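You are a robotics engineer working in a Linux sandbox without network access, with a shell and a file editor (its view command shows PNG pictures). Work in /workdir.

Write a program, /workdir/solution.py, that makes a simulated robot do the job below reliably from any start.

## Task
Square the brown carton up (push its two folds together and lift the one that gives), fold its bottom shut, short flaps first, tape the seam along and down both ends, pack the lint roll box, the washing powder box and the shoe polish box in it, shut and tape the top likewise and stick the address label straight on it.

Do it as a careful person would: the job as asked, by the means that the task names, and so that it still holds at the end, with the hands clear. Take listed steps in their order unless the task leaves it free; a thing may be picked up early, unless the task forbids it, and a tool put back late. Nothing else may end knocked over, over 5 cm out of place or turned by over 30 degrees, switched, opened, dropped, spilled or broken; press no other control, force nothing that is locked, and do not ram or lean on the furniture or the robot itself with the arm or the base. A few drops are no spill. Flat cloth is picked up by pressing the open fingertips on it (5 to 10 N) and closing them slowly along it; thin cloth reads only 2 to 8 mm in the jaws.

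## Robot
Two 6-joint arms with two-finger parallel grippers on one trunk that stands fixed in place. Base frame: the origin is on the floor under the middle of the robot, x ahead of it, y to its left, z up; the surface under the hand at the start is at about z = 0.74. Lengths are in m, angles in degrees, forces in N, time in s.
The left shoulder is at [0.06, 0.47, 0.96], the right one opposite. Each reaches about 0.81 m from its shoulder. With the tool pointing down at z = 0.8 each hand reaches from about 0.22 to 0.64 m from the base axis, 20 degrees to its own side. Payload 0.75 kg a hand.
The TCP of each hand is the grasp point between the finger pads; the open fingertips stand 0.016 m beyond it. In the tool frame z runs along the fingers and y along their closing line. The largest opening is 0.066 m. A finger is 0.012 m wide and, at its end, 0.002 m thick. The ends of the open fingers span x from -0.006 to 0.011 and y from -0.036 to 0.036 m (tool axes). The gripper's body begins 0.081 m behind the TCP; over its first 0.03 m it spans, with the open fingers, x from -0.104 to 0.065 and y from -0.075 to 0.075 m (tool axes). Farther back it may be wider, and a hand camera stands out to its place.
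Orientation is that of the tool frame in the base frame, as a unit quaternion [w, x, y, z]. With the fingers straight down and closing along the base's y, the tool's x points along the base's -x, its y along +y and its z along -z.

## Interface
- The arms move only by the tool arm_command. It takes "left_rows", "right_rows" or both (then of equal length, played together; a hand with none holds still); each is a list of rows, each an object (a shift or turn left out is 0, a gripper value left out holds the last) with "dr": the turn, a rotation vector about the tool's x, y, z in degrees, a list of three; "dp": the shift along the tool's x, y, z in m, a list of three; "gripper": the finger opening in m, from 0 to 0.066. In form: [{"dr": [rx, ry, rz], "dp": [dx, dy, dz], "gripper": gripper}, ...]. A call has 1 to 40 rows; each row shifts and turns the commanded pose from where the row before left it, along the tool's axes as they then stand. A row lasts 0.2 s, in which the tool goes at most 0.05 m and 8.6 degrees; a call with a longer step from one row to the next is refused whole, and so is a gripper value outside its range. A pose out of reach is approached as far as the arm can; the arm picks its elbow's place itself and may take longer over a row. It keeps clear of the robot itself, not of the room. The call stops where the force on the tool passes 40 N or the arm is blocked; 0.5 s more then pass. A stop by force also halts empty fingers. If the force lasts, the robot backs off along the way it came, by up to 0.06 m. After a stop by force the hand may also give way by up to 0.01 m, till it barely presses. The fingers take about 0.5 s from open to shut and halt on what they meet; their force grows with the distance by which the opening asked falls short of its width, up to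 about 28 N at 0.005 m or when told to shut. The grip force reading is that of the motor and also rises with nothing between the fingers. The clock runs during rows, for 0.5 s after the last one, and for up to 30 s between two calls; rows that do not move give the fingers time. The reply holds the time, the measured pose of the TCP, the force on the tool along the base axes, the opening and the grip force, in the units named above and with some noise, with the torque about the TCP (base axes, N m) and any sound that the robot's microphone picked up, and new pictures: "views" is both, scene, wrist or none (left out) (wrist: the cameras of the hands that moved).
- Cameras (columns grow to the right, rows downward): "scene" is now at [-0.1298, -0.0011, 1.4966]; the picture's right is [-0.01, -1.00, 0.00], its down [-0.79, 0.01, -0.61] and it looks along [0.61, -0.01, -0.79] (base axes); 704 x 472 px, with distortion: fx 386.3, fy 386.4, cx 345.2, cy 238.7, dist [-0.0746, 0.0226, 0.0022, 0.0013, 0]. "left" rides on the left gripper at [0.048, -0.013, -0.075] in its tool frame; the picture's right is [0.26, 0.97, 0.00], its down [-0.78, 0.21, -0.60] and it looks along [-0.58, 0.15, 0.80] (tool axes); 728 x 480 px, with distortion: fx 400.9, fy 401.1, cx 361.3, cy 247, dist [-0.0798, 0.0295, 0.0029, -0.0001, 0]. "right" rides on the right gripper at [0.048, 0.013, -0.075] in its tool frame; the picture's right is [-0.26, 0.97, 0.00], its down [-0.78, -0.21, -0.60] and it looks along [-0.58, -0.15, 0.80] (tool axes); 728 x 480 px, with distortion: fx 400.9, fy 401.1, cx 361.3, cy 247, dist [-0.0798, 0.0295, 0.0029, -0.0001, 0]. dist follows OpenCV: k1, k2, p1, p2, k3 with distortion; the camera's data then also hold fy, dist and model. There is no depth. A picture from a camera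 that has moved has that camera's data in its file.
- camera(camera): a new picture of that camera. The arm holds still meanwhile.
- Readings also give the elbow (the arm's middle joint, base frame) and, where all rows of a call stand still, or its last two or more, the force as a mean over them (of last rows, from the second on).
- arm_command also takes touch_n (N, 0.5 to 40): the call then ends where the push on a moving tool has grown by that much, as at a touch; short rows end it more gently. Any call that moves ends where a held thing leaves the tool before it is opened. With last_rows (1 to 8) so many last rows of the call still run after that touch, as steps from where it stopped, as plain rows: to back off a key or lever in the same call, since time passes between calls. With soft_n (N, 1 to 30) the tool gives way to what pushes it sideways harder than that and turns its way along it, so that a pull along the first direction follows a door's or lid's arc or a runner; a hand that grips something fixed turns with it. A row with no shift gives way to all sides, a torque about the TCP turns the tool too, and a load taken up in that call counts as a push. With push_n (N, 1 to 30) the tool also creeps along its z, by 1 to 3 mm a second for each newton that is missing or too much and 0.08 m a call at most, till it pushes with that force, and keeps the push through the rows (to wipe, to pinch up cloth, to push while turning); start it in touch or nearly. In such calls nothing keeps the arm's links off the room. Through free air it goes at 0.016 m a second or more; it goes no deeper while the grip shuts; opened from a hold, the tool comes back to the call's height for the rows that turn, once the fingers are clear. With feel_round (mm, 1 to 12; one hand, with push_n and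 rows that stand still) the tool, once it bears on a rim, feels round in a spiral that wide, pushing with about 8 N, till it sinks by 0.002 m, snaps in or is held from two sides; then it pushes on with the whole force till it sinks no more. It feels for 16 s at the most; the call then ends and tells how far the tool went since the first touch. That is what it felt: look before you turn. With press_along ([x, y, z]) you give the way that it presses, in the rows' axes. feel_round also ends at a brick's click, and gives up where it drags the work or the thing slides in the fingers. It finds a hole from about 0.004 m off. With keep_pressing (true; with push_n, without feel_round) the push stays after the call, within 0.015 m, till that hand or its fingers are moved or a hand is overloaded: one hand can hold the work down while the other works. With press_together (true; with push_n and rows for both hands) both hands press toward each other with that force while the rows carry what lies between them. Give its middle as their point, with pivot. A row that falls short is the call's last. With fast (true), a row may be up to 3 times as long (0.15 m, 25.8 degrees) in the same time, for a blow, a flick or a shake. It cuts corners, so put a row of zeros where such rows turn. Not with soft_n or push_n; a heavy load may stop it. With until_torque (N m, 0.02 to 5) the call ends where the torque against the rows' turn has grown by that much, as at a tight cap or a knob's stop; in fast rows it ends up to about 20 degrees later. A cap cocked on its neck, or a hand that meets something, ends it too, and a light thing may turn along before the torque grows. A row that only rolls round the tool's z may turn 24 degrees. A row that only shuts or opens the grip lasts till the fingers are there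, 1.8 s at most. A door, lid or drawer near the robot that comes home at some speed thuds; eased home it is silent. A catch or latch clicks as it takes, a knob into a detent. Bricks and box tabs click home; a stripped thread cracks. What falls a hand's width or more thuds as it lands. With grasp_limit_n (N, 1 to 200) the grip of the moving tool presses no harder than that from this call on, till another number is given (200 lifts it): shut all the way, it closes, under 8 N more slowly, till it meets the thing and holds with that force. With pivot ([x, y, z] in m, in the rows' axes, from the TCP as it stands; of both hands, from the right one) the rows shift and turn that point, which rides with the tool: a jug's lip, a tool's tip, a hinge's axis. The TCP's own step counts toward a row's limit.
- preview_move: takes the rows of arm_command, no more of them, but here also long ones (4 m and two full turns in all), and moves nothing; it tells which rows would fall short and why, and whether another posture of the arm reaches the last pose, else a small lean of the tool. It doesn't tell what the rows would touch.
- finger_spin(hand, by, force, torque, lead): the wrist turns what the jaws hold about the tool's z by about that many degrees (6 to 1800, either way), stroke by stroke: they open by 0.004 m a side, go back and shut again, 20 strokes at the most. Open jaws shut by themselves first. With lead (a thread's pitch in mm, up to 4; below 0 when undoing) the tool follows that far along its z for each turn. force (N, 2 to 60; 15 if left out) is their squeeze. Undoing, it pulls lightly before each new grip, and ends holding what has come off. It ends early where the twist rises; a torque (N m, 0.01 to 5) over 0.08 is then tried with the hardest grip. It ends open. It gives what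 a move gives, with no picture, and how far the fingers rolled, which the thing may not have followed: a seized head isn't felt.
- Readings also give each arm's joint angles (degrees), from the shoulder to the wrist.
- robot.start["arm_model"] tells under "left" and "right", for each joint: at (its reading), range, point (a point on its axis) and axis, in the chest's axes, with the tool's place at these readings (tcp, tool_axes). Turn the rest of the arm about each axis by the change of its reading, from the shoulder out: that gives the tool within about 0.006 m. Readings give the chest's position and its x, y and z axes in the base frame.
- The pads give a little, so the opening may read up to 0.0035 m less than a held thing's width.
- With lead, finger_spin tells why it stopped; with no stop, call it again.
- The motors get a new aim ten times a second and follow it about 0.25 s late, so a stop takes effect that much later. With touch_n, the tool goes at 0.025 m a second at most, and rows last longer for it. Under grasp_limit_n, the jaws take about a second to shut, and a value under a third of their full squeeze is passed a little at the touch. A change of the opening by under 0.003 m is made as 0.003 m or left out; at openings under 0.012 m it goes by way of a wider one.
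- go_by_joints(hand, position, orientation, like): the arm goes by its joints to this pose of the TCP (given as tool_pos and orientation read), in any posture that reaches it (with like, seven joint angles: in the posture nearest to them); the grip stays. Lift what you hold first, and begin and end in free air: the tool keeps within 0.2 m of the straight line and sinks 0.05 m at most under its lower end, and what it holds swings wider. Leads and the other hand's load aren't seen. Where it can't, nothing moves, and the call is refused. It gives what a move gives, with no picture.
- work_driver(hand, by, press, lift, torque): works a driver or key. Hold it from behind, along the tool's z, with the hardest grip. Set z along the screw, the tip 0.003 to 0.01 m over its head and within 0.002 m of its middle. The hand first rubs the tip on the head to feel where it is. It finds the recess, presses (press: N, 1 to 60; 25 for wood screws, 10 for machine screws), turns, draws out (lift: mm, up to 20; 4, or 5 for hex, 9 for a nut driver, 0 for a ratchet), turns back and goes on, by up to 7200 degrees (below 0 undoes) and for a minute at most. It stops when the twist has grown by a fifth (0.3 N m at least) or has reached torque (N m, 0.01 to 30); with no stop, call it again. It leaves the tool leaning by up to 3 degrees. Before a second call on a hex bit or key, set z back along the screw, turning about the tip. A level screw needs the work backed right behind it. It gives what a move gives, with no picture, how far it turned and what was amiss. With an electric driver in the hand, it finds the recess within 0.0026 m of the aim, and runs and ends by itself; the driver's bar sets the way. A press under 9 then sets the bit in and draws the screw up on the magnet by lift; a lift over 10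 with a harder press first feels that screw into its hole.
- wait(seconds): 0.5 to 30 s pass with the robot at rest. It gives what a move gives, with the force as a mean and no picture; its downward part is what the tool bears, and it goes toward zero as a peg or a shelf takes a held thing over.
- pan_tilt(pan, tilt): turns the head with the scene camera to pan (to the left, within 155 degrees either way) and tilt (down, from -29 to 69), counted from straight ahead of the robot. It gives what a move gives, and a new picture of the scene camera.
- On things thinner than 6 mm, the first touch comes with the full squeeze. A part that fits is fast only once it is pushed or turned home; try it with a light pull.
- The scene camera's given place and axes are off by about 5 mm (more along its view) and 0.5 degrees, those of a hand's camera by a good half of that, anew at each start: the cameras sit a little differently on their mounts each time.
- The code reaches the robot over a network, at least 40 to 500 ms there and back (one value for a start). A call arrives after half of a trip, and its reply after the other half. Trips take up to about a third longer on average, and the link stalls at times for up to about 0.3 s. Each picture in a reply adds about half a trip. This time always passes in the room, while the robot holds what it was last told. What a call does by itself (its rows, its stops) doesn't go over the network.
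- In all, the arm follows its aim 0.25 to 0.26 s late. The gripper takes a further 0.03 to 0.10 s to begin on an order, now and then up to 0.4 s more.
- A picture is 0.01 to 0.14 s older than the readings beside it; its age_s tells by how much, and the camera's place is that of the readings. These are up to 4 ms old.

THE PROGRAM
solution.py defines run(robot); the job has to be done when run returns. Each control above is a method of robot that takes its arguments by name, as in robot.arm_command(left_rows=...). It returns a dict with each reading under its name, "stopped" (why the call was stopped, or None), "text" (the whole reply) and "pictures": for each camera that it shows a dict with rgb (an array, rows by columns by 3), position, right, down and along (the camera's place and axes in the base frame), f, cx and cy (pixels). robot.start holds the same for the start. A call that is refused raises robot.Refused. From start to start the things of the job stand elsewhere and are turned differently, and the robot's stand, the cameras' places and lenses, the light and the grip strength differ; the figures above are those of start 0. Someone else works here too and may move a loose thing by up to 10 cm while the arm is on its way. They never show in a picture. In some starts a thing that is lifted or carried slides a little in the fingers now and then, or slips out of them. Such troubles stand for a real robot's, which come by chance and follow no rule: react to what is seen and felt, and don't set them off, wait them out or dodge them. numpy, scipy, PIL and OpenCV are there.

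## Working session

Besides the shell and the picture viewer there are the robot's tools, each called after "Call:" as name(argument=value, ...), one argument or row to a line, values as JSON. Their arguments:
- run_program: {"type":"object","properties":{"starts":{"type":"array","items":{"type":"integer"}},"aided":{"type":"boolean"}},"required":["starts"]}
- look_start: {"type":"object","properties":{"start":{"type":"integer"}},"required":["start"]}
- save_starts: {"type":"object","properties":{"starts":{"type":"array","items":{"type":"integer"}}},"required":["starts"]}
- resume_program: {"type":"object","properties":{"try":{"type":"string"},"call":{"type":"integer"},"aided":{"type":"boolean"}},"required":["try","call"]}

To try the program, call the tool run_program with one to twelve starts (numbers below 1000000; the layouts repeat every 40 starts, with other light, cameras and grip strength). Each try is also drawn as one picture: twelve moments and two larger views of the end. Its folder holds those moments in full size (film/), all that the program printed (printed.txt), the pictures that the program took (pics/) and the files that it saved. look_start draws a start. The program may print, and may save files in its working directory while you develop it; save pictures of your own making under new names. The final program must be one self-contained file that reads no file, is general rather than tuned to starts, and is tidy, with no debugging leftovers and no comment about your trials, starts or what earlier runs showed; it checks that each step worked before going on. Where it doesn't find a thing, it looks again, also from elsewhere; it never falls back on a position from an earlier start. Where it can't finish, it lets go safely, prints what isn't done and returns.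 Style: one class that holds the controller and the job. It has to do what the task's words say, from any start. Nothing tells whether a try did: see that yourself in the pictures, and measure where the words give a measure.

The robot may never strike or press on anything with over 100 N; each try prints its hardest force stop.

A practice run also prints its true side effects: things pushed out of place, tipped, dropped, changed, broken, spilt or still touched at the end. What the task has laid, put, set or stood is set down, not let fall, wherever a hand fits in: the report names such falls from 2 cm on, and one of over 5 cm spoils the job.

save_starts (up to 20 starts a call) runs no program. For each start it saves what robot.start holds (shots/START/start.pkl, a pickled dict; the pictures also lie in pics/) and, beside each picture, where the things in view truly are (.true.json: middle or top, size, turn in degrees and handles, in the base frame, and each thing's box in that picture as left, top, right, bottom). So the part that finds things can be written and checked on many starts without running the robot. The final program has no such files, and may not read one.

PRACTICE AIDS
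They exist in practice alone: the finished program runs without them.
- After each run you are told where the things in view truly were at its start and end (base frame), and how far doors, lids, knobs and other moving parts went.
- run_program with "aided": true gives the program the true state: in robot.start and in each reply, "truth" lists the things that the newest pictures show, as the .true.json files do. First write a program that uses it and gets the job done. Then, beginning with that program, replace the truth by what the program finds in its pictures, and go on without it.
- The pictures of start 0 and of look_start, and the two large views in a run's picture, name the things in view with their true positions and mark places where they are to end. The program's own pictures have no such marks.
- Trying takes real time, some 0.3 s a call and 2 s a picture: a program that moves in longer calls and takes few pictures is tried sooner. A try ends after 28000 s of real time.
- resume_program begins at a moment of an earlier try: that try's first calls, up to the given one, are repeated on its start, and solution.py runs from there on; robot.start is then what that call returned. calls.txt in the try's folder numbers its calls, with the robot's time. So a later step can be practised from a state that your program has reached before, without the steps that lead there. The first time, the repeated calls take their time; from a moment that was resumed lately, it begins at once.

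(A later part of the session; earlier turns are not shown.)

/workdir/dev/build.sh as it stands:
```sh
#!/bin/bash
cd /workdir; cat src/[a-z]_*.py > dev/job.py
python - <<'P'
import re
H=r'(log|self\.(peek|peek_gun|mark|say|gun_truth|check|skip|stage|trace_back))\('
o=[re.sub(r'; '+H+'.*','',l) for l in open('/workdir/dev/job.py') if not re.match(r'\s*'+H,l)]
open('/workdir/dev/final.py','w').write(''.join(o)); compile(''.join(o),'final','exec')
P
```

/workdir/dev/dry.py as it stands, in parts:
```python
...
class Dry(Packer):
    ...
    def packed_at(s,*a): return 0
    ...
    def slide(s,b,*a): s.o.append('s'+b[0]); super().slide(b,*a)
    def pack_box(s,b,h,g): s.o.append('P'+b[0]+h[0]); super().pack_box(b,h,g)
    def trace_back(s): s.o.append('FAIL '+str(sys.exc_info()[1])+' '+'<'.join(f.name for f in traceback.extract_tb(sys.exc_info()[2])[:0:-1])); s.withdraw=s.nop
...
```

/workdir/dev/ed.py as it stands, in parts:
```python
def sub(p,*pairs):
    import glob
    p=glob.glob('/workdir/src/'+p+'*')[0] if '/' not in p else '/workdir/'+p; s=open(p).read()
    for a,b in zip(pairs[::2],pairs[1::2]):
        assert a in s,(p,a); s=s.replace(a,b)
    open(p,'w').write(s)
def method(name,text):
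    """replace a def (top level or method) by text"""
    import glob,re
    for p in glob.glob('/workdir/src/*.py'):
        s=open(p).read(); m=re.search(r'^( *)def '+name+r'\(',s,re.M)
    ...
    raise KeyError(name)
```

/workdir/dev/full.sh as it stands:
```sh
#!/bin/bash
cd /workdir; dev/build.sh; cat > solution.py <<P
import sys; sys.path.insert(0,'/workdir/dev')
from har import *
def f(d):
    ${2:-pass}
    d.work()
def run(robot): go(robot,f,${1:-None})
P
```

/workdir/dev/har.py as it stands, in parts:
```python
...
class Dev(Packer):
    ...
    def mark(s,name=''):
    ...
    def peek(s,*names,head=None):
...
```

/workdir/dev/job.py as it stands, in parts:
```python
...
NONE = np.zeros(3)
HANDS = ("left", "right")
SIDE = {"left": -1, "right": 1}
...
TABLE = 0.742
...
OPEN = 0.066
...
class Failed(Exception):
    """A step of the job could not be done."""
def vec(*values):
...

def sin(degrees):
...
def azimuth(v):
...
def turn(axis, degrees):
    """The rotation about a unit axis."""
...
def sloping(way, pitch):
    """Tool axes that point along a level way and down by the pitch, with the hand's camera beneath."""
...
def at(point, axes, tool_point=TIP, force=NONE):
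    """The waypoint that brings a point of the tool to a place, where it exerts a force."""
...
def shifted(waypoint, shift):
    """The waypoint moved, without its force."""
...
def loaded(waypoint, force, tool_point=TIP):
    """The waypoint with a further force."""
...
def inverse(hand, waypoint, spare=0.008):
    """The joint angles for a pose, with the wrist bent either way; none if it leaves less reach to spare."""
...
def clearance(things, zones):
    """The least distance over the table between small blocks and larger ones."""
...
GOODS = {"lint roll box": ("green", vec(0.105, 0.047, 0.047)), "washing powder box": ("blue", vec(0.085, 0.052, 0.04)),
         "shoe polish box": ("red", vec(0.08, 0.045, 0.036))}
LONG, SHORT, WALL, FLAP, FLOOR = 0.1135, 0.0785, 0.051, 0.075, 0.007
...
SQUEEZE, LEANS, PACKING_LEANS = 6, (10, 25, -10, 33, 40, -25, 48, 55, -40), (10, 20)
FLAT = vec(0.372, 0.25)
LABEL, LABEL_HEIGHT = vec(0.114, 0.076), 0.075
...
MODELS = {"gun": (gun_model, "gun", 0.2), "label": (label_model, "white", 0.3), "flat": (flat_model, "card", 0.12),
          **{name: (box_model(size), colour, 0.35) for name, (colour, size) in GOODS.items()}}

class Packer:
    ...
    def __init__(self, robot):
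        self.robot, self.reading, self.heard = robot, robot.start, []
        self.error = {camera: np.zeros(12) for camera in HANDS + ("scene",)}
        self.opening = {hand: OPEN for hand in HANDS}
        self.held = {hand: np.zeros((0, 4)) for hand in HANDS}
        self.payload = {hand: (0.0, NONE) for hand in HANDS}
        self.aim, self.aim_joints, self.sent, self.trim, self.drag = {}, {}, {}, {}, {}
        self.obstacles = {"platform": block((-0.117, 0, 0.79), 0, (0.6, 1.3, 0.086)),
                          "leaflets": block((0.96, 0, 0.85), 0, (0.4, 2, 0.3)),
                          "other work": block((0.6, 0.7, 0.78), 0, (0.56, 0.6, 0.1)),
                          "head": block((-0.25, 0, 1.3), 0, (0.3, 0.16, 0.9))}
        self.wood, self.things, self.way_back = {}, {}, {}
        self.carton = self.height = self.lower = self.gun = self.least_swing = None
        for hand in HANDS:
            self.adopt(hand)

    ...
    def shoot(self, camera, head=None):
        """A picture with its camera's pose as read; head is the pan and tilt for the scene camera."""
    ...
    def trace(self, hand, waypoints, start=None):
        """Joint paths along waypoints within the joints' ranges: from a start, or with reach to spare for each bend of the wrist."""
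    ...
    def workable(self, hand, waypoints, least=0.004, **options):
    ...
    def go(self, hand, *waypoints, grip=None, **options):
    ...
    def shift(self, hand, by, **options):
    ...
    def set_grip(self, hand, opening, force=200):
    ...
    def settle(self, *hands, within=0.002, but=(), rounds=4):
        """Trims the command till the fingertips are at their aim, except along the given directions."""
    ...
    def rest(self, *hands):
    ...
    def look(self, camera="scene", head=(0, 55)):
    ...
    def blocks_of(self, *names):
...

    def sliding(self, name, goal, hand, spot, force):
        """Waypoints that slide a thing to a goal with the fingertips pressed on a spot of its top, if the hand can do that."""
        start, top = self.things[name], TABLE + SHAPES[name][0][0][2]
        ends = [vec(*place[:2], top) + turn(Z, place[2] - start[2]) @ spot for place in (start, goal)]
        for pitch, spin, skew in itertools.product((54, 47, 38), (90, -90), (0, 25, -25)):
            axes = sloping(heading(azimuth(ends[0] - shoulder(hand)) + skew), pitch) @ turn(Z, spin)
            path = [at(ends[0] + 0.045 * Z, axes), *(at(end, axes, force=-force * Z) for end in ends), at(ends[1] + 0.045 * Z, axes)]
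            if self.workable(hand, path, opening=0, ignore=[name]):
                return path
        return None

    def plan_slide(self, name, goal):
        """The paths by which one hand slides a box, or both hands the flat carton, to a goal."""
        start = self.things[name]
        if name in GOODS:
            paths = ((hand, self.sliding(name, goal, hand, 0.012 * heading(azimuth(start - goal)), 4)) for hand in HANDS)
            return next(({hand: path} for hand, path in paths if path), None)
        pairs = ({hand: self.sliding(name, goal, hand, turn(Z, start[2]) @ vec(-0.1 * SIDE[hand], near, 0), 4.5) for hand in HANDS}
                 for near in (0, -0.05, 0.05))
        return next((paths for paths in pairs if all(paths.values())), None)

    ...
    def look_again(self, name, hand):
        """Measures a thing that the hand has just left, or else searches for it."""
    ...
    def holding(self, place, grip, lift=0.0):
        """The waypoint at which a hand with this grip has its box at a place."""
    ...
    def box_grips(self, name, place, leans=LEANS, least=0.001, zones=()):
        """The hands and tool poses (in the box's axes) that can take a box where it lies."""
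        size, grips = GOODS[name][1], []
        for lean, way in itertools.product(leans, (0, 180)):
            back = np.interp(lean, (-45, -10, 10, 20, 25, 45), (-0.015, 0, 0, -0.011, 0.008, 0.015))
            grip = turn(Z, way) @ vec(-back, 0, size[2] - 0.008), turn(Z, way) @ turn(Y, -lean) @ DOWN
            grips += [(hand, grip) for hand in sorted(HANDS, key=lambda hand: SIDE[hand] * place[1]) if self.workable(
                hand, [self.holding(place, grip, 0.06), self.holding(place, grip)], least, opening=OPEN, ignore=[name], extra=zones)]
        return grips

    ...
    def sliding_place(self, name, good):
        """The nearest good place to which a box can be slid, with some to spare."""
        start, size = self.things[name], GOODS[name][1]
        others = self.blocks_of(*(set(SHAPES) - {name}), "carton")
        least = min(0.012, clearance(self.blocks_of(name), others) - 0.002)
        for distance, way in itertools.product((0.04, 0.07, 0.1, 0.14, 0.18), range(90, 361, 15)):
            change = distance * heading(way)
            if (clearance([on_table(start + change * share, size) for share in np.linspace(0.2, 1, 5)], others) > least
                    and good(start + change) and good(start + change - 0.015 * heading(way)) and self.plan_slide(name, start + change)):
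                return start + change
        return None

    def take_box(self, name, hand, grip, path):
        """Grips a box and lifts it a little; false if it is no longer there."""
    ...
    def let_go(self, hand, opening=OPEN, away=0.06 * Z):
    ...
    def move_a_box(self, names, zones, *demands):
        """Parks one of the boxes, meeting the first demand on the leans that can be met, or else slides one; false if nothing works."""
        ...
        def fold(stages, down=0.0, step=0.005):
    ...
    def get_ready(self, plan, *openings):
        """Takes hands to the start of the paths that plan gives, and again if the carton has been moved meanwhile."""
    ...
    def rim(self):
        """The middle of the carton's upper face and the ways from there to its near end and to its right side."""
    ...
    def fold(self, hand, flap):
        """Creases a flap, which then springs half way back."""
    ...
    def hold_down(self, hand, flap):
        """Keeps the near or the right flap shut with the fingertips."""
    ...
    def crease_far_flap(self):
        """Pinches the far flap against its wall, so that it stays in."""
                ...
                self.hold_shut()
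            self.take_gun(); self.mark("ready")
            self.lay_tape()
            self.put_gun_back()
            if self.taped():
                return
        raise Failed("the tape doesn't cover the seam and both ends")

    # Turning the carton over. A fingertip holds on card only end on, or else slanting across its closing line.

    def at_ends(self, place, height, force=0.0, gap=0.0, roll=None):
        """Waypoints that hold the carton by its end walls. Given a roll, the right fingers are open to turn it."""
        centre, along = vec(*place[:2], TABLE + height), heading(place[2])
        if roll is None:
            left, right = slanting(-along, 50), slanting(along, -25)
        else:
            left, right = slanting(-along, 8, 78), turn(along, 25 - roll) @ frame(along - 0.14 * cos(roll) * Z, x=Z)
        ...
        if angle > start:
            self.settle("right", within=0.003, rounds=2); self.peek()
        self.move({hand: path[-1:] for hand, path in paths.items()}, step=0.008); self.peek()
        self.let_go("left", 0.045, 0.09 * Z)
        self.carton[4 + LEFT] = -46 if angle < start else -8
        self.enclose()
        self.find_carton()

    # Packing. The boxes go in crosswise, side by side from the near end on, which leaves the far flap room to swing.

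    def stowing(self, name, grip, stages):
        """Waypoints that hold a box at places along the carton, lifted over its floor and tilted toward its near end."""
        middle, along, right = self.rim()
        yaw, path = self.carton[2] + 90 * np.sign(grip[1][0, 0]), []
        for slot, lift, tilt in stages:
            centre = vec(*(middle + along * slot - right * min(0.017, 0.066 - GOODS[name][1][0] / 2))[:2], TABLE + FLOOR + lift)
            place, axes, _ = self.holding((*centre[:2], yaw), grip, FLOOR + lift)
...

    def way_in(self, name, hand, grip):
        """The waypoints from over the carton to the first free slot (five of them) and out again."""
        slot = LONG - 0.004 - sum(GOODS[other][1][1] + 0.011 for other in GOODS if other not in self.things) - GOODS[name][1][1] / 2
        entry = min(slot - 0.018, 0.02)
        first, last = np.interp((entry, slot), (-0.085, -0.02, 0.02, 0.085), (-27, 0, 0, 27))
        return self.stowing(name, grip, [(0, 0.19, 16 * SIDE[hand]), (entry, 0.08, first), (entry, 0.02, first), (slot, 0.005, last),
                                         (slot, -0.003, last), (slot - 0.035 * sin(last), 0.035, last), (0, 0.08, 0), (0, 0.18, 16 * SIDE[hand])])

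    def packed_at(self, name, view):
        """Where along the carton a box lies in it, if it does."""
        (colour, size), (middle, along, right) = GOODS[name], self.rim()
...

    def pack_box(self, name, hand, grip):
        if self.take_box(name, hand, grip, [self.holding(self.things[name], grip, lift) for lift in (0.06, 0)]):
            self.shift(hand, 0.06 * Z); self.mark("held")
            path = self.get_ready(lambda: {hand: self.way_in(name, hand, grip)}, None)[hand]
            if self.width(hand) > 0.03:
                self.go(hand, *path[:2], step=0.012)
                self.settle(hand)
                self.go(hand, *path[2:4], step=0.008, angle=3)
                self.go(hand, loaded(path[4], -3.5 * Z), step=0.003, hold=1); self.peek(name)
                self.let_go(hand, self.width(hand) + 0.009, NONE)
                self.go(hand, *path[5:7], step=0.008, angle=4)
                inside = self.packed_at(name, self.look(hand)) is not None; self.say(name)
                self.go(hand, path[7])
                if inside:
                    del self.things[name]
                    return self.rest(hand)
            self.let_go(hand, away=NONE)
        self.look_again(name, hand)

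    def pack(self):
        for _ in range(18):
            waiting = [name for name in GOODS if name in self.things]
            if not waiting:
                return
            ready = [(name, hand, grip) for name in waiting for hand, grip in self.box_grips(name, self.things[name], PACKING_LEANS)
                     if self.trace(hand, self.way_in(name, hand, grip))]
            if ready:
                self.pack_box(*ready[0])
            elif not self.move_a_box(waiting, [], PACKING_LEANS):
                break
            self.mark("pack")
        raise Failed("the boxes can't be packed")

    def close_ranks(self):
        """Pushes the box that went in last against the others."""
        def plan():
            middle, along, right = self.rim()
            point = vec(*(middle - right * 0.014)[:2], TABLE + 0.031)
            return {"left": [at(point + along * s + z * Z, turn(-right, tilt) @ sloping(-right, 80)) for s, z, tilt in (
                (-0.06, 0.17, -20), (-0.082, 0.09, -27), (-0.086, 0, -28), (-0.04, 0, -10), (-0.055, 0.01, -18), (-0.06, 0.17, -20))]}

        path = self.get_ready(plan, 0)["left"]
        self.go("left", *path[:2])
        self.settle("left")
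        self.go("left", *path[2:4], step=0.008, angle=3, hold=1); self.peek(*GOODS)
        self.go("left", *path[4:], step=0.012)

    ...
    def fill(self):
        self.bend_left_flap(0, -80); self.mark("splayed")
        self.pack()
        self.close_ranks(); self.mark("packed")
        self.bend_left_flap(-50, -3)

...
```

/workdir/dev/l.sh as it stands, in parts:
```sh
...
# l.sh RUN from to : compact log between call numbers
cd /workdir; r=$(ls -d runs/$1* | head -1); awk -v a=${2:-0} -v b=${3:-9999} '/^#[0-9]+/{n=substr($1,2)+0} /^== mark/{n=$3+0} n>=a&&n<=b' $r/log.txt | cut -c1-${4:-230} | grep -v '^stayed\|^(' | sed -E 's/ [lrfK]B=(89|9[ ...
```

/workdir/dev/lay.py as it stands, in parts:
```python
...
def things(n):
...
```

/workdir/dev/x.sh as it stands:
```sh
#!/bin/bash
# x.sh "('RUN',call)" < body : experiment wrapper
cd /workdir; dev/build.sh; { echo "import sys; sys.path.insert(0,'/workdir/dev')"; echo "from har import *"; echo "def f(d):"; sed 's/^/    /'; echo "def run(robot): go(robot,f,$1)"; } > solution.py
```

Call:
resume_program(
  try="143_start49",
  call=95,
  aided=true,
)

```text
start 49: the program ran to its end; ended at 350 s after 114 calls; force stops 0; side effects: none; picture: runs/144_start49/film.png
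truly, at the start (base frame, m): brown carton middle [0.32, 0.053, 0.742], turned -113.0 degrees; lint roll box middle [0.545, 0.121, 0.763], turned 88.0 degrees; brown carton inside top [0.279, 0.071, 0.818], turned -113.0 degrees; washing powder box middle [0.552, 0.036, 0.76], turned 70.0 degrees; shoe polish box middle [0.512, -0.14, 0.758], turned -145.0 degrees; address label middle [0.483, 0.277, 0.815], turned -64.0 degrees; label feeder middle [0.507, 0.289, 0.777], turned -64.0 degrees; brown carton back top flap middle [0.344, -0.119, 0.751], turned to 0.0 degrees (shut 90.0, open 0.0); brown carton back wall middle [0.262, -0.085, 0.751], turned to 178.0 degrees (shut 90.0, open 0.0); brown carton front top flap middle [0.402, 0.019, 0.742], turned to 0.0 degrees (shut 90.0, open 0.0); brown carton left wall middle [0.333, 0.086, 0.748], turned to 2.0 degrees (shut 90.0, open 0.0); brown carton left top flap middle [0.412, 0.053, 0.748], turned to 0.0 degrees (shut 90.0, open 0.0); brown carton back bottom flap middle [0.18, -0.05, 0.751], turned to 0.0 degrees (shut 90.0, open 0.0); brown carton left bottom flap middle [0.255, 0.119, 0.748], turned to 0.0 degrees (shut 90.0, open 0.0); brown carton front bottom flap middle [0.238, 0.088, 0.742], turned to 0.0 degrees (shut 90.0, open 0.0); twin castor middle [0.455, 0.533, 0.784], turned -90.0 degrees
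truly, at the end (base frame, m): lint roll box middle [0.558, 0.123, 0.763], turned 92.0 degrees; brown carton inside top [0.276, 0.072, 0.818], turned -114.0 degrees; washing powder box middle [0.552, 0.036, 0.76], turned 70.0 degrees; shoe polish box middle [0.512, -0.14, 0.758], turned -145.0 degrees; address label middle [0.483, 0.277, 0.815], turned -64.0 degrees; brown carton left wall middle [0.331, 0.086, 0.748], turned to 2.0 degrees (shut 90.0, open 0.0); brown carton back wall middle [0.256, -0.083, 0.751], turned to 178.0 degrees (shut 90.0, open 0.0); brown carton left top flap middle [0.409, 0.051, 0.748], turned to 0.0 degrees (shut 90.0, open 0.0); brown carton front top flap middle [0.398, 0.017, 0.742], turned to 0.0 degrees (shut 90.0, open 0.0); brown carton back top flap middle [0.337, -0.12, 0.751], turned to 0.0 degrees (shut 90.0, open 0.0); brown carton left bottom flap middle [0.254, 0.12, 0.748], turned to 0.0 degrees (shut 90.0, open 0.0); brown carton front bottom flap middle [0.236, 0.09, 0.742], turned to 0.0 degrees (shut 90.0, open 0.0); brown carton back bottom flap middle [0.175, -0.047, 0.751], turned to 0.0 degrees (shut 90.0, open 0.0); label feeder middle [0.507, 0.289, 0.777], turned -64.0 degrees; red tape gun middle [0.408, -0.361, 0.769], turned 8.0 degrees; leaflet middle [0.747, 0.078, 0.873], turned -84.0 degrees
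truly, parts that move: brown carton back top flap turns from 90 (shut) to 0 (open) degrees: 0 at the start, 0 to 0 on the way, 0 at the end; brown carton back wall turns from 90 (shut) to 0 (open) degrees: 178 at the start, 178 to 178 on the way, 178 at the end; brown carton front top flap turns from 90 (shut) to 0 (open) degrees: 0 at the start, 0 to 0 on the way, 0 at the end; brown carton left wall turns from 90 (shut) to 0 (open) degrees: 2 at the start, 2 to 2 on the way, 2 at the end; brown carton left top flap turns from 90 (shut) to 0 (open) degrees: 0 at the start, 0 to 0 on the way, 0 at the end; brown carton back bottom flap turns from 90 (shut) to 0 (open) degrees: 0 at the start, 0 to 0 on the way, 0 at the end; brown carton left bottom flap turns from 90 (shut) to 0 (open) degrees: 0 at the start, 0 to 0 on the way, 0 at the end; brown carton front bottom flap turns from 90 (shut) to 0 (open) degrees: 0 at the start, 0 to 0 on the way, 0 at the end
```

```bash
cd /workdir; cat runs/144*/log.txt | sed 's/np.float64//g' | cut -c1-230
```

```text
54 90 the left arm can't reach its work
54 90 the left arm can't reach its work
47 90 6 0 1 [28. -2. 25. -1.] [(0.7504), (0.7516)] [[-5.5, 5.7, 9.1], [-4.6, -3.0, 8.0]]
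40 90 6 0 -1 [-2. -1. -3. -1.] [(0.7513), (0.7517)] [[3.4, -3.1, 1.5], [2.8, 1.2, 0.9]]
90 90 6 0 -1 [-29.   3. -25.   2.] [(0.7509), (0.7511)] [[4.7, -7.6, 2.8], [4.0, 5.3, -0.1]]
85 90 6 0 1 [29.  2. 29.  2.] [(0.7525), (0.7503)] [[-4.2, 5.5, 3.4], [-5.1, -4.3, 5.5]]
85 0 6 0 -1 [-28.  -2. -28.  -2.] [(0.751), (0.7515)] [[3.3, -4.2, 1.7], [4.0, 4.9, 2.2]]
90 90 6 0.03 1 [26. -2. 24. -1.] [(0.7509), (0.7511)] [[-6.4, 5.1, 8.8], [-3.9, -2.9, 6.6]]
80 0 6 0.03 -1 [-27.   0. -29.   0.] [(0.7523), (0.7522)] [[3.3, -6.6, 0.2], [4.1, 4.8, 2.0]]
#206 l [0.351 0.066 0.762] e[ 2 -1 -9] F[-2  3  4] w0.000 q[ 54  32 120  -1 -14  90] r [ 0.284 -0.123  0.775] e[ -1   1 -22] F[ 0 -2  2] w0.000 q[ 58  22 139   3 -24 -92] right hand out of reach, approached as far as the arm can: 
#207 l [0.358 0.061 0.765] e[ 26   4 -12] F[-2  3  3] w0.000 q[ 53  32 119  -3 -15  92] r [ 0.285 -0.121  0.774] e[ 27  -1 -21] F[-1 -2  3] w0.000 q[ 58  23 139   1 -25 -91] right hand out of reach, approached as far as the arm ca
#208 l [0.369 0.058 0.768] e[15  7 15] F[-3  3  1] w0.000 q[ 52  33 117  -5 -14  93] r [ 0.285 -0.12   0.774] e[27 -1  9] F[-1 -2  2] w0.000 q[ 58  23 139   1 -25 -90] right hand out of reach, approached as far as the arm can: row
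47 -90 6 0 1 [0. 0. 0. 0.] [(0.7647), (0.7743)] [[-1.8, 3.1, 2.8], [-1.3, -1.7, 2.8]]
```

```bash
cd /workdir; python - <<'E'
import sys; sys.path.insert(0,'dev')
from ed import *
sub('f_','''        for pitch, spin, skew in itertools.product((54, 47, 38), (90, -90), (0, 25, -25)):
''','''        for (pitch, spin), skew in itertools.product(DRAGGING, (0, 25, -25)):
''',"def sliding(self, name, goal, hand, spot, force):","def sliding(self, name, goal, hand, spot):","force=-force * Z","force=-6 * Z",
"azimuth(start - goal)), 4))","azimuth(start - goal))))","near, 0), 4.5)","near, 0))")
sub('c_',"FLAT = vec","""# A fingertip holds on card only end on, or else slanting across its closing line: the tool's pitch and spin for that.
DRAGGING = (85, 0), (85, 90), (85, -90), (80, 0), (48, 90), (48, -90), (40, 90), (40, -90)
FLAT = vec""")
sub('j_',"# Turning the carton over. A fingertip holds on card only end on, or else slanting across its closing line.","# Turning the carton over")
E
dev/l.sh 142_start45 630 700 200; sed -n 640,675p runs/142_start45/calls.txt | tr '\n' ';'; echo;  dev/l.sh 142_start48 436 800 220 | grep -v '^pinch' | tail -62
```

```text
== mark 635 STAGE8 t=1161
least swing 28
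refine gun [.361 -.523 1.08 ] [-.013 -. 2.534] .449
pinch .022
#653 r [.364 -.541 1.041] e[-2 1 -9] F[2 -1 2] w0.000 stopped in row 1 (right hand): the held thing left the tool; the commanded pose is now the measured one
astray [-15 -17 110 3.336 75 161] [2.936 6.684 73 . 99 -41]
== mark 655 ready t=1195
#656 T KT=90 C[.445 -.089] y-46 fT=90 lT=90 rT=96
gun [35 3.933 -2.889 -.013 -.006] .104
#659 T gun sw -73 play -26 grip [.376 -.176 -.159]  [-.242 .151 -.001] lean -32 C [.39 -.142] -46 90 w0.0 N16 F3.8,-1.4 e [0 -2 -7]
Stopped: the tape gun is not in the hand. Not done: tape the top stick the label on
lay_tape < tape < work
== mark 659 FAILED t=1200
640 1168.7 s go_by_joints;641 1168.7 s camera;642 1168.8 s camera;643 1170.3 s arm_command;644 1171.3 s arm_command;645 1172.3 s arm_command;646 1173.2 s arm_command;647 1174.2 s arm_command;648 1175.2 s arm_command;649 1178.2 s arm_command;650 1182.1 s arm_command;651 1183.5 s arm_command;652 1185.5 s arm_command;653 1186.7 s arm_command;654 1194.2 s arm_command;655 1195.0 s go_by_joints;656 1195.0 s camera;657 1199.0 s arm_command;658 1200.2 s pan_tilt;659 1200.3 s camera;660 1202.3 s arm_command;661 1205.9 s arm_command;662 1213.4 s arm_command;663 1214.1 s go_by_joints;664 1221.1 s arm_command;665 1222.5 s arm_command;666 1224.1 s arm_command;667 1230.3 s arm_command;668 1231.1 s go_by_joints;669 1232.6 s arm_command;670 1234.2 s arm_command;671 1235.6 s arm_command;672 1240.6 s arm_command;673 1241.5 s go_by_joints;
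#446 T C[.408 .003] y-90
carton [.332 -. 89 .388 . . . -46. ] .283
#458 T C[.407 .002] y-90
== mark 458 splayed t=904
refine washing powder box [.62 -.133 41] [-.004 -.003 2.553] .583
carried washing powder box [.56 -.14 63]
refine washing powder box [.56 -.14 63] [. -. -.186] .558
== mark 475 pack t=932
refine washing powder box [.56 -.138 62] [-. .002 -.818] .623
== mark 487 held t=949
#492 T C[.407 .002] y-90 fT=-42
packed [.333 .068 -1.085] .219
#500 T box:[.353 .072 .767] y90 t0 C[.407 .002] y-90 fT=-42
== mark 503 pack t=979
refine shoe polish box [.661 -.26 117] [. -. -2.186] .374
slid shoe polish box [.661 -.26 119] [.593 -.241 119]
refine shoe polish box [.592 -.238 119] [-.001 .004 -.391] .344
== mark 519 pack t=1005
refine shoe polish box [.595 -.243 117] [.002 -.003 -3.402] .649
== mark 532 held t=1024
#537 T C[.407 .002] y-90 fT=-42
packed [.353 .025 -1.251] .494
#544 T box:[.354 .027 .762] y-91 t0 C[.409 .022] y-91 fT=-42
== mark 547 pack t=1055
refine lint roll box [.62 .036 7.991] [-. -.002 .277] .459
slid lint roll box [.62 .038 7.714] [.585 .098 7.714]
refine lint roll box [.585 .097 7.904] [-. -.001 .19 ] .527
== mark 561 pack t=1081
refine lint roll box [.581 .096 8.795] [-.004 -.001 .891] .503
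carried lint roll box [.62 .26 -54]
refine lint roll box [.62 .262 -54] [. .002 .168] .568
== mark 575 pack t=1107
refine lint roll box [.622 .26 -54] [.002 -.002 -.288] .756
== mark 586 held t=1123
#591 T C[.409 .022] y-91 fT=-42
carton [.335 .019 88 .276 . . . -46. ] .266
#594 T C[.409 .022] y-91 fT=-42
packed [.346 -.023 -3.222] .501
#605 T box:[.346 -.02 .771] y-92 t0 C[.409 .022] y-91 fT=-42
== mark 608 pack t=1162
#612 T C[.409 .022] y-91 fT=-42
== mark 619 packed t=1184
#627 T C[.409 .03] y-92 fT=-42
carton [.333 .024 87 -2.307 . . . -8. ] .308
#643 T C[.407 .028] y-92 fT=-42
== mark 643 STAGE7 t=1231
#650 T C[.407 .028] y-92 fT=-10
== mark 660 carried t=1263
#665 T C[.444 -.08 .793] y-44 fT=-10 lT=-2
#670 T C[.444 -.08 .793] y-44 fT=-10 lT=28
press [.173 -1.638 .764]
#681 T C[.444 -.081] y-44 fT=-10 lT=93
#691 T C[.445 -.08] y-44 fT=-10 lT=93 rT=43
press [.907 10 11]
== mark 699 far t=1349
REFUSED go_by_joints it found no way there; nothing moved
#707 T C[.45 -.083] y-43 fT=-10 lT=94 rT=75
#714 r [.43 -.125 .913] e[-10 -6 -64] F[2 0 2] w0.000 stopped in row 15 (right hand): the force on the tool passed its limit at 48 N (the readings are from after the stop); the commanded
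#716 T KT=3 C[.461 -.052] y-32 fT=-10 lT=93 lw=92 rT=75
Stopped: a flap doesn't go down. Not done: fold the top tape the top stick the label on
press < hold_down < fold_flaps < shut < work
== mark 719 FAILED t=1384
```

```bash
cd /workdir; sed -n 692,722p runs/142_start48/calls.txt | tr '\n' ';'; dev/x.sh "('142_start48',660)" <<'E'
d.fold("left", NEAR)
d.hold_down("left", NEAR)
d.let_go("right", away=0.055 * Z)
d.fold("right", FAR); d.mark('pre'); d.verbose=1; d.shoot('right'); d.say(*GOODS)
d.crease_far_flap(); d.mark("far")
d.fold("right", RIGHT)
E
```

```text
692 1326.2 s arm_command;693 1327.2 s arm_command;694 1328.3 s arm_command;695 1329.3 s arm_command;696 1335.0 s arm_command;697 1341.9 s arm_command;698 1344.8 s arm_command;699 1348.6 s arm_command;700 1350.3 s arm_command;701 1351.8 s arm_command;702 1352.8 s go_by_joints;703 1354.7 s go_by_joints;704 1357.5 s arm_command;705 1358.6 s arm_command;706 1359.5 s go_by_joints;707 1359.6 s camera;708 1361.1 s arm_command;709 1362.1 s arm_command;710 1363.2 s arm_command;711 1364.2 s arm_command;712 1365.2 s arm_command;713 1368.3 s arm_command;714 1371.8 s arm_command;715 1375.4 s arm_command;716 1375.6 s camera;717 1378.3 s arm_command;718 1379.3 s arm_command;719 1383.6 s arm_command;720 1385.5 s arm_command;721 1386.7 s arm_command;722 1388.2 s arm_command;
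```

Call:
resume_program(
  try="142_start48",
  call=660,
  aided=true,
)

```text
start 48: the program ran to its end; ended at 1375 s after 68 calls; force stops 2, the hardest at 50 N; side effects: post carton left top is still touched; post carton back top is still touched; picture: runs/145_start48/film.png
truly, at the start (base frame, m): brown carton middle [0.401, -0.033, 0.742], turned -78.0 degrees; lint roll box middle [0.622, 0.041, 0.763], turned -81.0 degrees; brown carton inside top [0.357, -0.042, 0.818], turned -78.0 degrees; washing powder box middle [0.623, -0.125, 0.76], turned 132.0 degrees; shoe polish box middle [0.661, -0.253, 0.758], turned 29.0 degrees; address label middle [0.47, 0.205, 0.815], turned -69.0 degrees; brown carton left bottom flap middle [0.311, -0.016, 0.748], turned to 0.0 degrees (shut 90.0, open 0.0); brown carton left wall middle [0.394, 0.002, 0.748], turned to 2.0 degrees (shut 90.0, open 0.0); label feeder middle [0.494, 0.215, 0.777], turned -69.0 degrees; brown carton back bottom flap middle [0.346, -0.198, 0.751], turned to 0.0 degrees (shut 90.0, open 0.0); brown carton front bottom flap middle [0.314, -0.051, 0.742], turned to 0.0 degrees (shut 90.0, open 0.0); brown carton left top flap middle [0.477, 0.02, 0.748], turned to 0.0 degrees (shut 90.0, open 0.0); brown carton back wall middle [0.433, -0.179, 0.751], turned to 178.0 degrees (shut 90.0, open 0.0); brown carton front top flap middle [0.488, -0.014, 0.742], turned to 0.0 degrees (shut 90.0, open 0.0); red tape gun middle [0.421, -0.394, 0.769], turned 2.0 degrees; brown carton back top flap middle [0.52, -0.16, 0.751], turned to 0.0 degrees (shut 90.0, open 0.0)
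truly, at the end (base frame, m): brown carton middle [0.459, -0.042, 0.792], turned -30.0 degrees; lint roll box middle [0.456, -0.111, 0.77], turned -33.0 degrees; brown carton inside top [0.421, -0.109, 0.748], turned -30.0 degrees; shoe polish box middle [0.415, -0.087, 0.761], turned -33.0 degrees; address label middle [0.47, 0.205, 0.815], turned -69.0 degrees; brown carton left top flap middle [0.353, -0.073, 0.837], turned to 93.6 degrees (shut 90.0, open 0.0); brown carton back top flap middle [0.383, -0.162, 0.879], turned to 19.5 degrees (shut 90.0, open 0.0); brown carton left wall middle [0.32, -0.052, 0.792], turned to 92.5 degrees (shut 90.0, open 0.0); brown carton right top flap middle [0.484, -0.143, 0.849], turned to 75.2 degrees (shut 90.0, open 0.0); brown carton left bottom flap middle [0.353, -0.073, 0.745], turned to 89.7 degrees (shut 90.0, open 0.0); brown carton front top flap middle [0.462, -0.037, 0.881], turned to -9.6 degrees (shut 90.0, open 0.0); brown carton back wall middle [0.377, -0.173, 0.792], turned to 87.5 degrees (shut 90.0, open 0.0); brown carton front bottom flap middle [0.44, -0.076, 0.742], turned to 90.0 degrees (shut 90.0, open 0.0); brown carton back bottom flap middle [0.396, -0.139, 0.742], turned to 90.0 degrees (shut 90.0, open 0.0); brown carton right wall middle [0.515, -0.163, 0.792], turned to 92.5 degrees (shut 90.0, open 0.0); brown carton right bottom flap middle [0.483, -0.142, 0.745], turned to 89.7 degrees (shut 90.0, open 0.0)
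truly, parts that move: brown carton left bottom flap turns from 90 (shut) to 0 (open) degrees: 0 at the start, -13.5 to 98.5 on the way, 89.7 at the end; brown carton left wall turns from 90 (shut) to 0 (open) degrees: 2 at the start, 2 to 135 on the way, 92.5 at the end; brown carton back bottom flap turns from 90 (shut) to 0 (open) degrees: 0 at the start, -10.2 to 90.3 on the way, 90 at the end; brown carton front bottom flap turns from 90 (shut) to 0 (open) degrees: 0 at the start, -1.5 to 90.7 on the way, 90 at the end; brown carton left top flap turns from 90 (shut) to 0 (open) degrees: 0 at the start, -14.9 to 94.3 on the way, 93.6 at the end; brown carton back wall turns from 90 (shut) to 0 (open) degrees: 178 at the start, 45 to 178 on the way, 87.5 at the end; brown carton front top flap turns from 90 (shut) to 0 (open) degrees: 0 at the start, -82.6 to 6.1 on the way, -9.6 at the end; brown carton back top flap turns from 90 (shut) to 0 (open) degrees: 0 at the start, -1.8 to 19.5 on the way, 19.5 at the end
```

```bash
cd /workdir; dev/l.sh 145 680 800 250
```

```text
#687 T C[.444 -.081] y-44 fT=-10 lT=94
#692 T C[.444 -.081] y-44 fT=-10 lT=94 rT=19
#694 T C[.444 -.081] y-44 fT=-10 lT=94 rT=86
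#696 T C[.444 -.081] y-44 fT=-10 lT=94 rT=43
== mark 696 pre t=1321
#697 T box:[.354 -.068 .767] y136 t0 box:[.394 -.114 .761] y-43 t0 box:[.424 -.149 .77] y-43 t2 C[.444 -.081] y-44 fT=-10 lT=94 rT=43
#698 r [.461 -.131 .935] e[0 -2 0] F[1 2 -4] w0.066
#699 r [.599 -.181 1.022] e[-131 48 -82] F[-6 -2 1] w0.066
#700 r [.503 -.159 1.014] e[-38 18 -88] F[0 1 -3] w0.066
#701 r [.48 -.213 .936] e[-17 66 -11] F[0 0 2] w0.066
#703 T C[.444 -.081] y-44 fT=-10 lT=94 rT=43
#704 r [.476 -.214 .934] e[0 0 2] F[1 0 2] w0.066
#705 r [.471 -.205 .81 ] e[3 -9 -10] F[-7 -1 18] w0.066
press [-2.807 8.526 10]
#706 T C[.444 -.081] y-44 fT=-10 lT=94 rT=126
#707 r [.469 -.2 .81 ] e[4 -13 -10] F[-8 0 16] w0.045
#708 T C[.448 -.083] y-43 fT=-10 lT=94 rT=126
#709 r [.469 -.2 .81 ] e[4 -13 -10] F[-2 -1 1] w0.066
#710 r [.476 -.216 .932] e[0 2 4] F[0 0 -4] w0.066
#711 T C[.448 -.085] y-44 fT=-10 lT=94 rT=75
== mark 711 far t=1352
#712 r [.477 -.217 .935] e[-1 3 1] F[1 0 -3] w0.000
#713 r [.526 -.227 1.01 ] e[-46 15 -74] F[0 1 -3] w0.000
REFUSED go_by_joints it found no way there; nothing moved
#716 r [.397 -.195 1.044] e[137 -4 -44] F[4 2 -2] w0.000
#717 r [.355 -.188 .982] e[177 -10 16] F[1 1 3] w0.000
#719 T C[.448 -.085] y-44 fT=-10 lT=94 rT=75
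#720 r [.361 -.193 .942] e[2 1 2] F[-2 -2 4] w0.000
#721 r [.363 -.193 .942] e[-1 1 1] F[-3 -1 2] w0.000
#722 r [.395 -.169 .926] e[-7 6 -6] F[-6 -10 15] w0.000
#723 T KT=9 C[.452 -.064] y-37 fT=-10 lT=94 rT=75
#724 r [.424 -.132 .919] e[-7 1 -68] F[1 1 3] w0.000 stopped in row 12 (right hand): the force on the tool passed its limit at 50 N (the readings are from after the stop); the commanded pose is now the m
#725 T KT=17 C[.458 -.042] y-30 fT=-10 lT=94 lw=92 rT=75
#726 r [.427 -.127 .915] e[-28 -25 19] F[-2 -1 2] w0.000 stopped in row 8 (right hand): the force on the tool passed its limit at 44 N (the readings are from after the stop); the commanded pose is now the me
#727 T KT=20 C[.459 -.042] y-30 fT=-10 lT=94 lw=92 rT=75
```

```bash
cd /workdir; dev/l.sh 142_start41 307 560 200 | grep -v '^pinch\|^carton\| T C' ; echo; dev/l.sh 142_start72 311 560 200 | grep -v '^pinch\|^carton\| T C' | head -30
```

```text
== mark 307 STAGE5 t=570
refine lint roll box [.62 -.06 -20] [-.001 -.004 -.466] .689
slid lint roll box [.622 -.057 -19] [.523 .042 -19]
refine lint roll box [.52 .031 -19] [-.002 -.012 -.041] .437
refine lint roll box [.518 .031 -19] [-.003 . -.116] .508
carried lint roll box [.59 .22 -57]
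refine lint roll box [.592 .22 -56 ] [.002 . 1.057] .602
== mark 338 fetched t=633
== mark 350 across t=657
== mark 388 STAGE6 t=729
== mark 409 splayed t=769
refine lint roll box [.592 .22 -56 ] [-. -. .52] .631
== mark 422 held t=787
packed [.349 .061 -2.758] .278
#438 T box:[.347 .064 .771] y86 t0 C[.409 .014] y-90 fT=-44 lT=-2 lw=88
== mark 441 pack t=821
refine shoe polish box [.64 -.284 166] [-. -.002 .876] .789
== mark 456 held t=840
packed [.362 .032 -5.89 ] .536
#474 T box:[.358 .033 .764] y-95 t5 C[.409 .016] y-90 fT=-44 lT=-2 lw=88
== mark 477 pack t=877
refine washing powder box [.635 -.168 140] [-. -.002 -.265] .415
slid washing powder box [.636 -.166 141] [.566 -.166 141]
refine washing powder box [.567 -.165 140] [.001 . -.88 ] .351
== mark 493 pack t=903
refine washing powder box [.567 -.165 140] [-. .001 .114] .772
== mark 501 held t=915
packed [.351 -.016 .282] .301
#514 T box:[.348 -.018 .767] y-91 t7 C[.409 .016] y-90 fT=-44 lT=-2 lw=88
== mark 517 pack t=942
== mark 524 packed t=959
== mark 550 STAGE7 t=1006

== mark 311 STAGE5 t=639
== mark 311 fetched t=639
== mark 322 across t=665
== mark 360 STAGE6 t=746
== mark 383 splayed t=792
refine washing powder box [.626 -.189 19] [-.001 .001 1.123] .515
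== mark 397 held t=813
packed [.337 .026 -5.051] .318
#409 T box:[.341 .026 .767] y-95 t0 C[.398 -.05] y-91 fT=-40
== mark 412 pack t=843
refine shoe polish box [.645 -.294 118] [.008 .006 -1.641] .561
refine shoe polish box [.645 -.294 119] [-. -. .14] .579
== mark 419 pack t=854
refine shoe polish box [.645 -.3 116] [-.001 -.007 -2.67 ] .263
refine shoe polish box [.645 -.3 116] [-.001 -.007 -2.629] .258
== mark 426 pack t=864
refine shoe polish box [.645 -.294 119] [.007 .006 -1.144] .563
refine shoe polish box [.646 -.294 119] [. -. -.082] .561
== mark 432 pack t=874
refine shoe polish box [.645 -.3 116] [-. -.007 -2.431] .260
refine shoe polish box [.645 -.3 116] [-. -.007 -2.48 ] .260
== mark 439 pack t=884
refine shoe polish box [.645 -.294 119 ] [.007 .006 -1.321] .558
refine shoe polish box [.645 -.294 119] [-. . -.056] .587
== mark 445 pack t=894
refine shoe polish box [.645 -.3 116] [-. -.007 -2.532] .253
refine shoe polish box [.645 -.3 116] [-. -.007 -2.614] .259
== mark 452 pack t=905
refine shoe polish box [.646 -.294 119 ] [.008 .005 -1.321] .565
refine shoe polish box [.646 -.294 119] [-. . -.057] .579
```

```bash
cd /workdir; python - <<'E'
import sys; sys.path.insert(0,'dev')
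from ed import *
method('way_in','''
    def way_in(self, name, hand, grip):
        """The waypoints from over the carton to the first free slot (five of them) and out again."""
        slot = min(0.045, self.filled - 0.012 - GOODS[name][1][1] / 2)
        entry = min(slot - 0.018, 0.02)
        first, last = np.interp((entry, slot), *TILTS)
        return self.stowing(name, grip, [
            (0, 0.19, 16 * SIDE[hand]), (entry, 0.08, first), (entry, 0.02, first), (slot, 0.005, last), (slot, -0.003, last),
            (slot - 0.04 * sin(last), 0.04, last), (0, 0.08, 0), (0, 0.18, 16 * SIDE[hand])])
''')
method('pack_box','''
    def pack_box(self, name, hand, grip):
        if self.take_box(name, hand, grip, [self.holding(self.things[name], grip, lift) for lift in (0.06, 0)]):
            self.shift(hand, 0.06 * Z); self.mark("held")
            path = self.get_ready(lambda: {hand: self.way_in(name, hand, grip)}, None)[hand]
            if self.width(hand) > 0.03:
                self.go(hand, *path[:2], step=0.012)
                self.settle(hand)
                self.go(hand, *path[2:4], step=0.008, angle=3)
                self.go(hand, loaded(path[4], -3.5 * Z), step=0.003, hold=1); self.peek(name)
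                self.let_go(hand, self.width(hand) + 0.011, NONE)
                self.go(hand, *path[5:7], step=0.008, angle=4)
                slot = self.packed_at(name, self.look(hand)); self.say(name)
                self.go(hand, path[7])
                if slot is not None:
                    del self.things[name]
                    self.rest(hand)
                    return self.close_ranks(name, slot)
            self.let_go(hand, away=NONE)
        self.look_again(name, hand)

    def advance(self, name):
        """Packs a box, or brings it to where it can be taken better; false if neither can be done yet."""
        for hand, grip in self.box_grips(name, self.things[name], PACKING_LEANS):
            if self.trace(hand, self.way_in(name, hand, grip)):
                self.pack_box(name, hand, grip)
                return True
        return self.move_a_box([name], [], PACKING_LEANS)
''')
method('pack','''
    def pack(self):
        for _ in range(18):
            waiting = [name for name in GOODS if name in self.things]
            if not waiting:
                return
            if not any(map(self.advance, waiting)):
                break
            self.mark("pack")
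        raise Failed("the boxes can't be packed")
''')
method('close_ranks','''
    def close_ranks(self, name, slot):
        """Pushes the box that has just gone in toward the near end."""
        def plan():
            middle, along, right = self.rim()
            point, first, last = vec(*(middle - right * 0.014)[:2], TABLE + 0.031), max(slot - width / 2 - 0.025, -0.09), self.filled - width
            return {"left": [at(point + along * (s - z * sin(tilt)) + z * Z, turn(-right, tilt) @ sloping(-right, 80))
                             for s, z in ((-0.06, 0.17), (first, 0.07), (first, 0), (last, 0), (last - 0.02, 0.01), (-0.02, 0.08), (-0.06, 0.17))
                             for tilt in [np.interp(s, *TILTS)]]}

        width = GOODS[name][1][1]
        for _ in range(3):
            path = self.get_ready(plan, 0)["left"]
            self.go("left", *path[:2])
            self.settle("left")
            self.go("left", *path[2:4], step=0.008, angle=3, hold=1); self.peek(*GOODS)
            self.go("left", *path[4:6], step=0.012)
            self.set_grip("left", OPEN)
            slot = self.packed_at(name, self.look("left")); self.say(name)
            self.go("left", path[6])
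            self.rest("left")
            if slot is None:
                raise Failed(f"the {name} doesn't lie flat in the carton")
            if slot + width / 2 > self.filled - 0.009:
                break
        self.filled = min(self.filled - width, slot - width / 2 + 0.003); log("filled", self.filled, slot)
''')
sub('j_','''# Packing. The boxes''','''# Packing. The boxes''')
sub('l_','''        self.close_ranks(); self.mark("packed")\n''','')
sub('d_',"self.wood, self.things, self.way_back = {}, {}, {}","self.wood, self.things, self.way_back, self.filled = {}, {}, {}, LONG - 0.003")
sub('c_',"FLAT = vec","""# Places along the open carton, and the tilts with which a hand gets there past the short flaps.
TILTS = (-0.085, -0.02, 0.02, 0.085), (-27, 0, 0, 27)
FLAT = vec""","colour, 0.35) for name","colour, 0.24) for name")
sub('f_','''            grips += [(hand, grip) for hand in sorted(HANDS, key=lambda hand: SIDE[hand] * place[1]) if self.workable(
                hand, [self.holding(place, grip, 0.06), self.holding(place, grip)], least, opening=OPEN, ignore=[name], extra=zones)]
''','''            low = self.holding(place, grip)
            grips += [(hand, grip) for hand in sorted(HANDS, key=lambda hand: SIDE[hand] * place[1]) if inverse(hand, low, 0.015)
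                      and self.workable(hand, [shifted(low, 0.06 * Z), low], least, opening=OPEN, ignore=[name], extra=zones)]
''','''        least = min(0.012, clearance(self.blocks_of(name), others) - 0.002)
''','''        least = min(0.012, clearance(self.blocks_of(name), others) - 0.002)
        if good(start):
            return None
''','"""The nearest good place to which a box can be slid, with some to spare."""','"""The nearest good place, with some to spare, to which a box that lies badly can be slid."""')
E
dev/build.sh; cd dev; cat dd.py dry.py
```

```text
from dry import *
from off import why,best
job.log=lambda *a:None
def failed(n,seed=0):
    d=Dry(layout(n),n+1000*seed); job.print=d.nop; d.work(); return d
"""dry run of the whole job on ideal arms: dry.py seed layouts"""
from lay2 import *
import time,traceback,inspect
from multiprocessing import Pool
job.log=lambda *a:None
class R:
    start=pickle.load(open('/workdir/shots/0/start.pkl','rb'))
    class Refused(Exception): pass
job.fit=lambda v,m,g,*a,**k:(np.array(g,float),g[-1])
class Dry(Packer):
    def __init__(s,L,seed):
        s.o=[]; s.q={h:REST.copy() for h in HANDS}; s.rng=np.random.default_rng(seed); s.hits={}; s.leads=0
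        super().__init__(R); s.aim_joints=s.q
        for a,p in L.items(): s.note(a,p)
    def nop(s,*a,**k): return True
    peek=peek_gun=mark=say=gun_truth=check=skip=stage=look=survey=settle=calibrate=measure_gun=locate=nop
    def joints(s,h): return s.q[h]
    def call(s,*a,**k): return {'stopped':None,'text':''}
    def play(s,poses,grip,**k): s.opening.update(grip); s.heard.append('rip'); return True
    def width(s,h):
        f=inspect.currentframe().f_back
        return GOODS[f.f_locals['name']][1][1] if 'name' in f.f_locals else .022
    def command(s,h,q,load):
        f=inspect.currentframe().f_back.f_back; names=[]
        while f: names.append(f.f_code.co_name); f=f.f_back
        if 'travel' not in names:
            w=next(n for n in names if n not in ('move','go','shift','together','set_grip','let_go','pinch','roll','press','lift_off','<listcomp>'))
            if w not in ('slide','take_box','carry_box','take_gun','take_label','put_gun_back'):
                b=s.spheres(h,q); G={k.split()[0]:9 for k in s.obstacles}
                for k,x in s.obstacles.items(): G[k.split()[0]]=min(G[k.split()[0]],gap_to(b[:-2],x))
                G['arm']=gap_between(b,s.spheres(OTHER[h],s.q[OTHER[h]]))+.008+('together' in names)
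                for k,g in G.items():
                    if g<0 and k not in('carton','flat'): s.hits[w,h[0],k]=min(s.hits.get((w,h[0],k),0),round(g*1000))
        return super().command(h,q,load)
    def refine(s,name,*c): s.note(name,s.things[name]+s.rng.normal(size=3)*(.002,.002,1)); return True
    def tube_stayed(s,within,search=False):
        if search: s.things['tube']=s.things['tube']+s.rng.normal(size=4)*(.005,.008,2,4)-(0,0,0,7)
        s.obstacles["carton"]=on_table(s.things["tube"],(.24,.25,.157)); return True
    def carton_stayed(s,*a): s.carton[:3]+=s.rng.normal(size=3)*(.002,.002,.5); return True
    def find_carton(s):
        s.rest(*HANDS); s.carton[:3]+=s.rng.normal(size=3)*(.005,.005,1); s.enclose()
        g=clearance(s.blocks_of('gun','label'),[on_table(s.carton,(2*LONG,2*SHORT,.1))])
        if g<-.003: s.o.append(f'OVERLAP{g*1000:.0f}')
    def fit_carton(s,*a,**k): return s.carton.copy(),s.carton[6]
    def tape_share(s,*a): return 1
    def roller_lead(s):
        f=inspect.currentframe().f_back; L=f.f_locals
        if f.f_code.co_name=='tape_near_end': return vec(0,0,-.01 if 'sink' in L else -.007)
        return s.rim()[1]*.02*('z' in L)
    def packed_at(s,*a): return 0
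    def label_slip(s,*a): s.held['left']=np.zeros((0,4)); return s.rng.normal(size=3)*(.003,.003,2)
    def label_on_carton(s): return s.label_place()
    def carry_box(s,b,*a): s.o.append('c'+b[0]); super().carry_box(b,*a)
    def slide(s,b,*a): s.o.append('s'+b[0]); super().slide(b,*a)
    def pack_box(s,b,h,g): s.o.append('P'+b[0]+h[0]); super().pack_box(b,h,g)
    def trace_back(s): s.o.append('FAIL '+str(sys.exc_info()[1])+' '+'<'.join(f.name for f in traceback.extract_tb(sys.exc_info()[2])[:0:-1])); s.withdraw=s.nop
def one(n):
    t=time.time(); d=Dry(layout(n),n+1000*int(sys.argv[1])); job.print=d.nop
    try: d.work()
    except Exception: d.o.append(traceback.format_exc()[-400:])
    r=f"{n}: {' '.join(d.o)} "+' '.join(f"[{'.'.join(k)}{g}]" for k,g in d.hits.items() if g<-1); print(r,flush=True)
if __name__=='__main__': Pool(2).map(one,[int(a) for a in sys.argv[2:]] or range(40),1)
```

```bash
cd /workdir; python - <<'E'
import sys; sys.path.insert(0,'dev')
from ed import *
sub('dev/dry.py',"    def packed_at(s,*a): return 0","""    def packed_at(s,name,v): return s.filled-GOODS[name][1][1]/2-.003 if inspect.currentframe().f_back.f_code.co_name=='close_ranks' else min(.04,s.filled-.018-GOODS[name][1][1]/2)""")
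E
dev/full.sh "('142_start48',458)"; cd dev; export OMP_NUM_THREADS=1; timeout 570 python dry.py 3 > ../tmp/dry3.txt 2>&1; sort -n ../tmp/dry3.txt | cut -c1-220
```

```text
0: sl cl Pll Psr sw Pwr 
1: sf sw Pwr sl Plr Psr 
2: cs sf cl sw cw Pll Pwl Psr 
3: cs sf sl sl sl sl sl FAIL the boxes can't be cleared away clear<fetch_boxes<turn_over 
4: cs cw cl sf cl Pll Pwr Psr 
5: cs cw cl cl Pll Pwr Psr 
6: sf sl cl Pll cw Pwr cs Psr 
7: cw sl sl sl cl Plr Pwr Psr 
8: sf sl cl Pll cw Pwr ss Psr 
9: cs sf cw cl Pll Pwl Psr 
10: cw cl sf sf cl Pll Pwr cs Psr 
11: sf sl Pll Pwl Psr [pack_box.l.label-3]
12: cs sf sw sw sw cw Pll Psr FAIL the boxes can't be packed pack<fill 
13: cs sw cw sl cl Pll Pwl Psr 
14: cs cw sl cl Pll Pwr Psr 
15: cs cw sl Plr Pwr Psr 
16: cl sf Pll cw Pwr cs Psr 
17: cw cl sf cl Pll Pwr cs Psr 
18: cs sf sl cl Pll Pwr Psr 
19: cs sf cl Pll cw Pwr Psr 
20: cs sf cw Pwl Psr FAIL the boxes can't be packed pack<fill 
21: cs cw sf sl sl cl Pll Pwr Psr 
22: cs sf sl cl Pll sw Pwr Psr 
23: sf cw ss cs Pll Pwl cs Psr 
24: sl cl sw cw Pll Pwl Psr 
25: cl ss cs Pll cw Pwr Psl 
26: cs sw cw Pll Pwl Psr 
27: sf sl Plr cw Pwr Psr 
28: cs sf sw cw Pll Pwl Psr 
29: cl sf FAIL the right arm can't reach its work approach<get_ready<lift_across<turn_over 
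30: cw sf ss cs sl cl Pll Pwl Psl 
31: sf Pll sw Pwr Psr 
32: sf Pwr FAIL the left arm can't reach its work approach<get_ready<close_ranks<pack_box<pack_box<advance<pack<fill 
33: sf cw Pll Pwl Psl 
34: cs sf cl Pll sw Pwr Psr 
35: Pll cs Psr sw Pwr 
36: cl Pll cw Pwr Psr 
37: cs sf Pll cw Pwl Psr 
38: cs sf sw sw cw Pll Pwl Psr 
39: cs cw cl sf cl Pll Pwr Psr 
```

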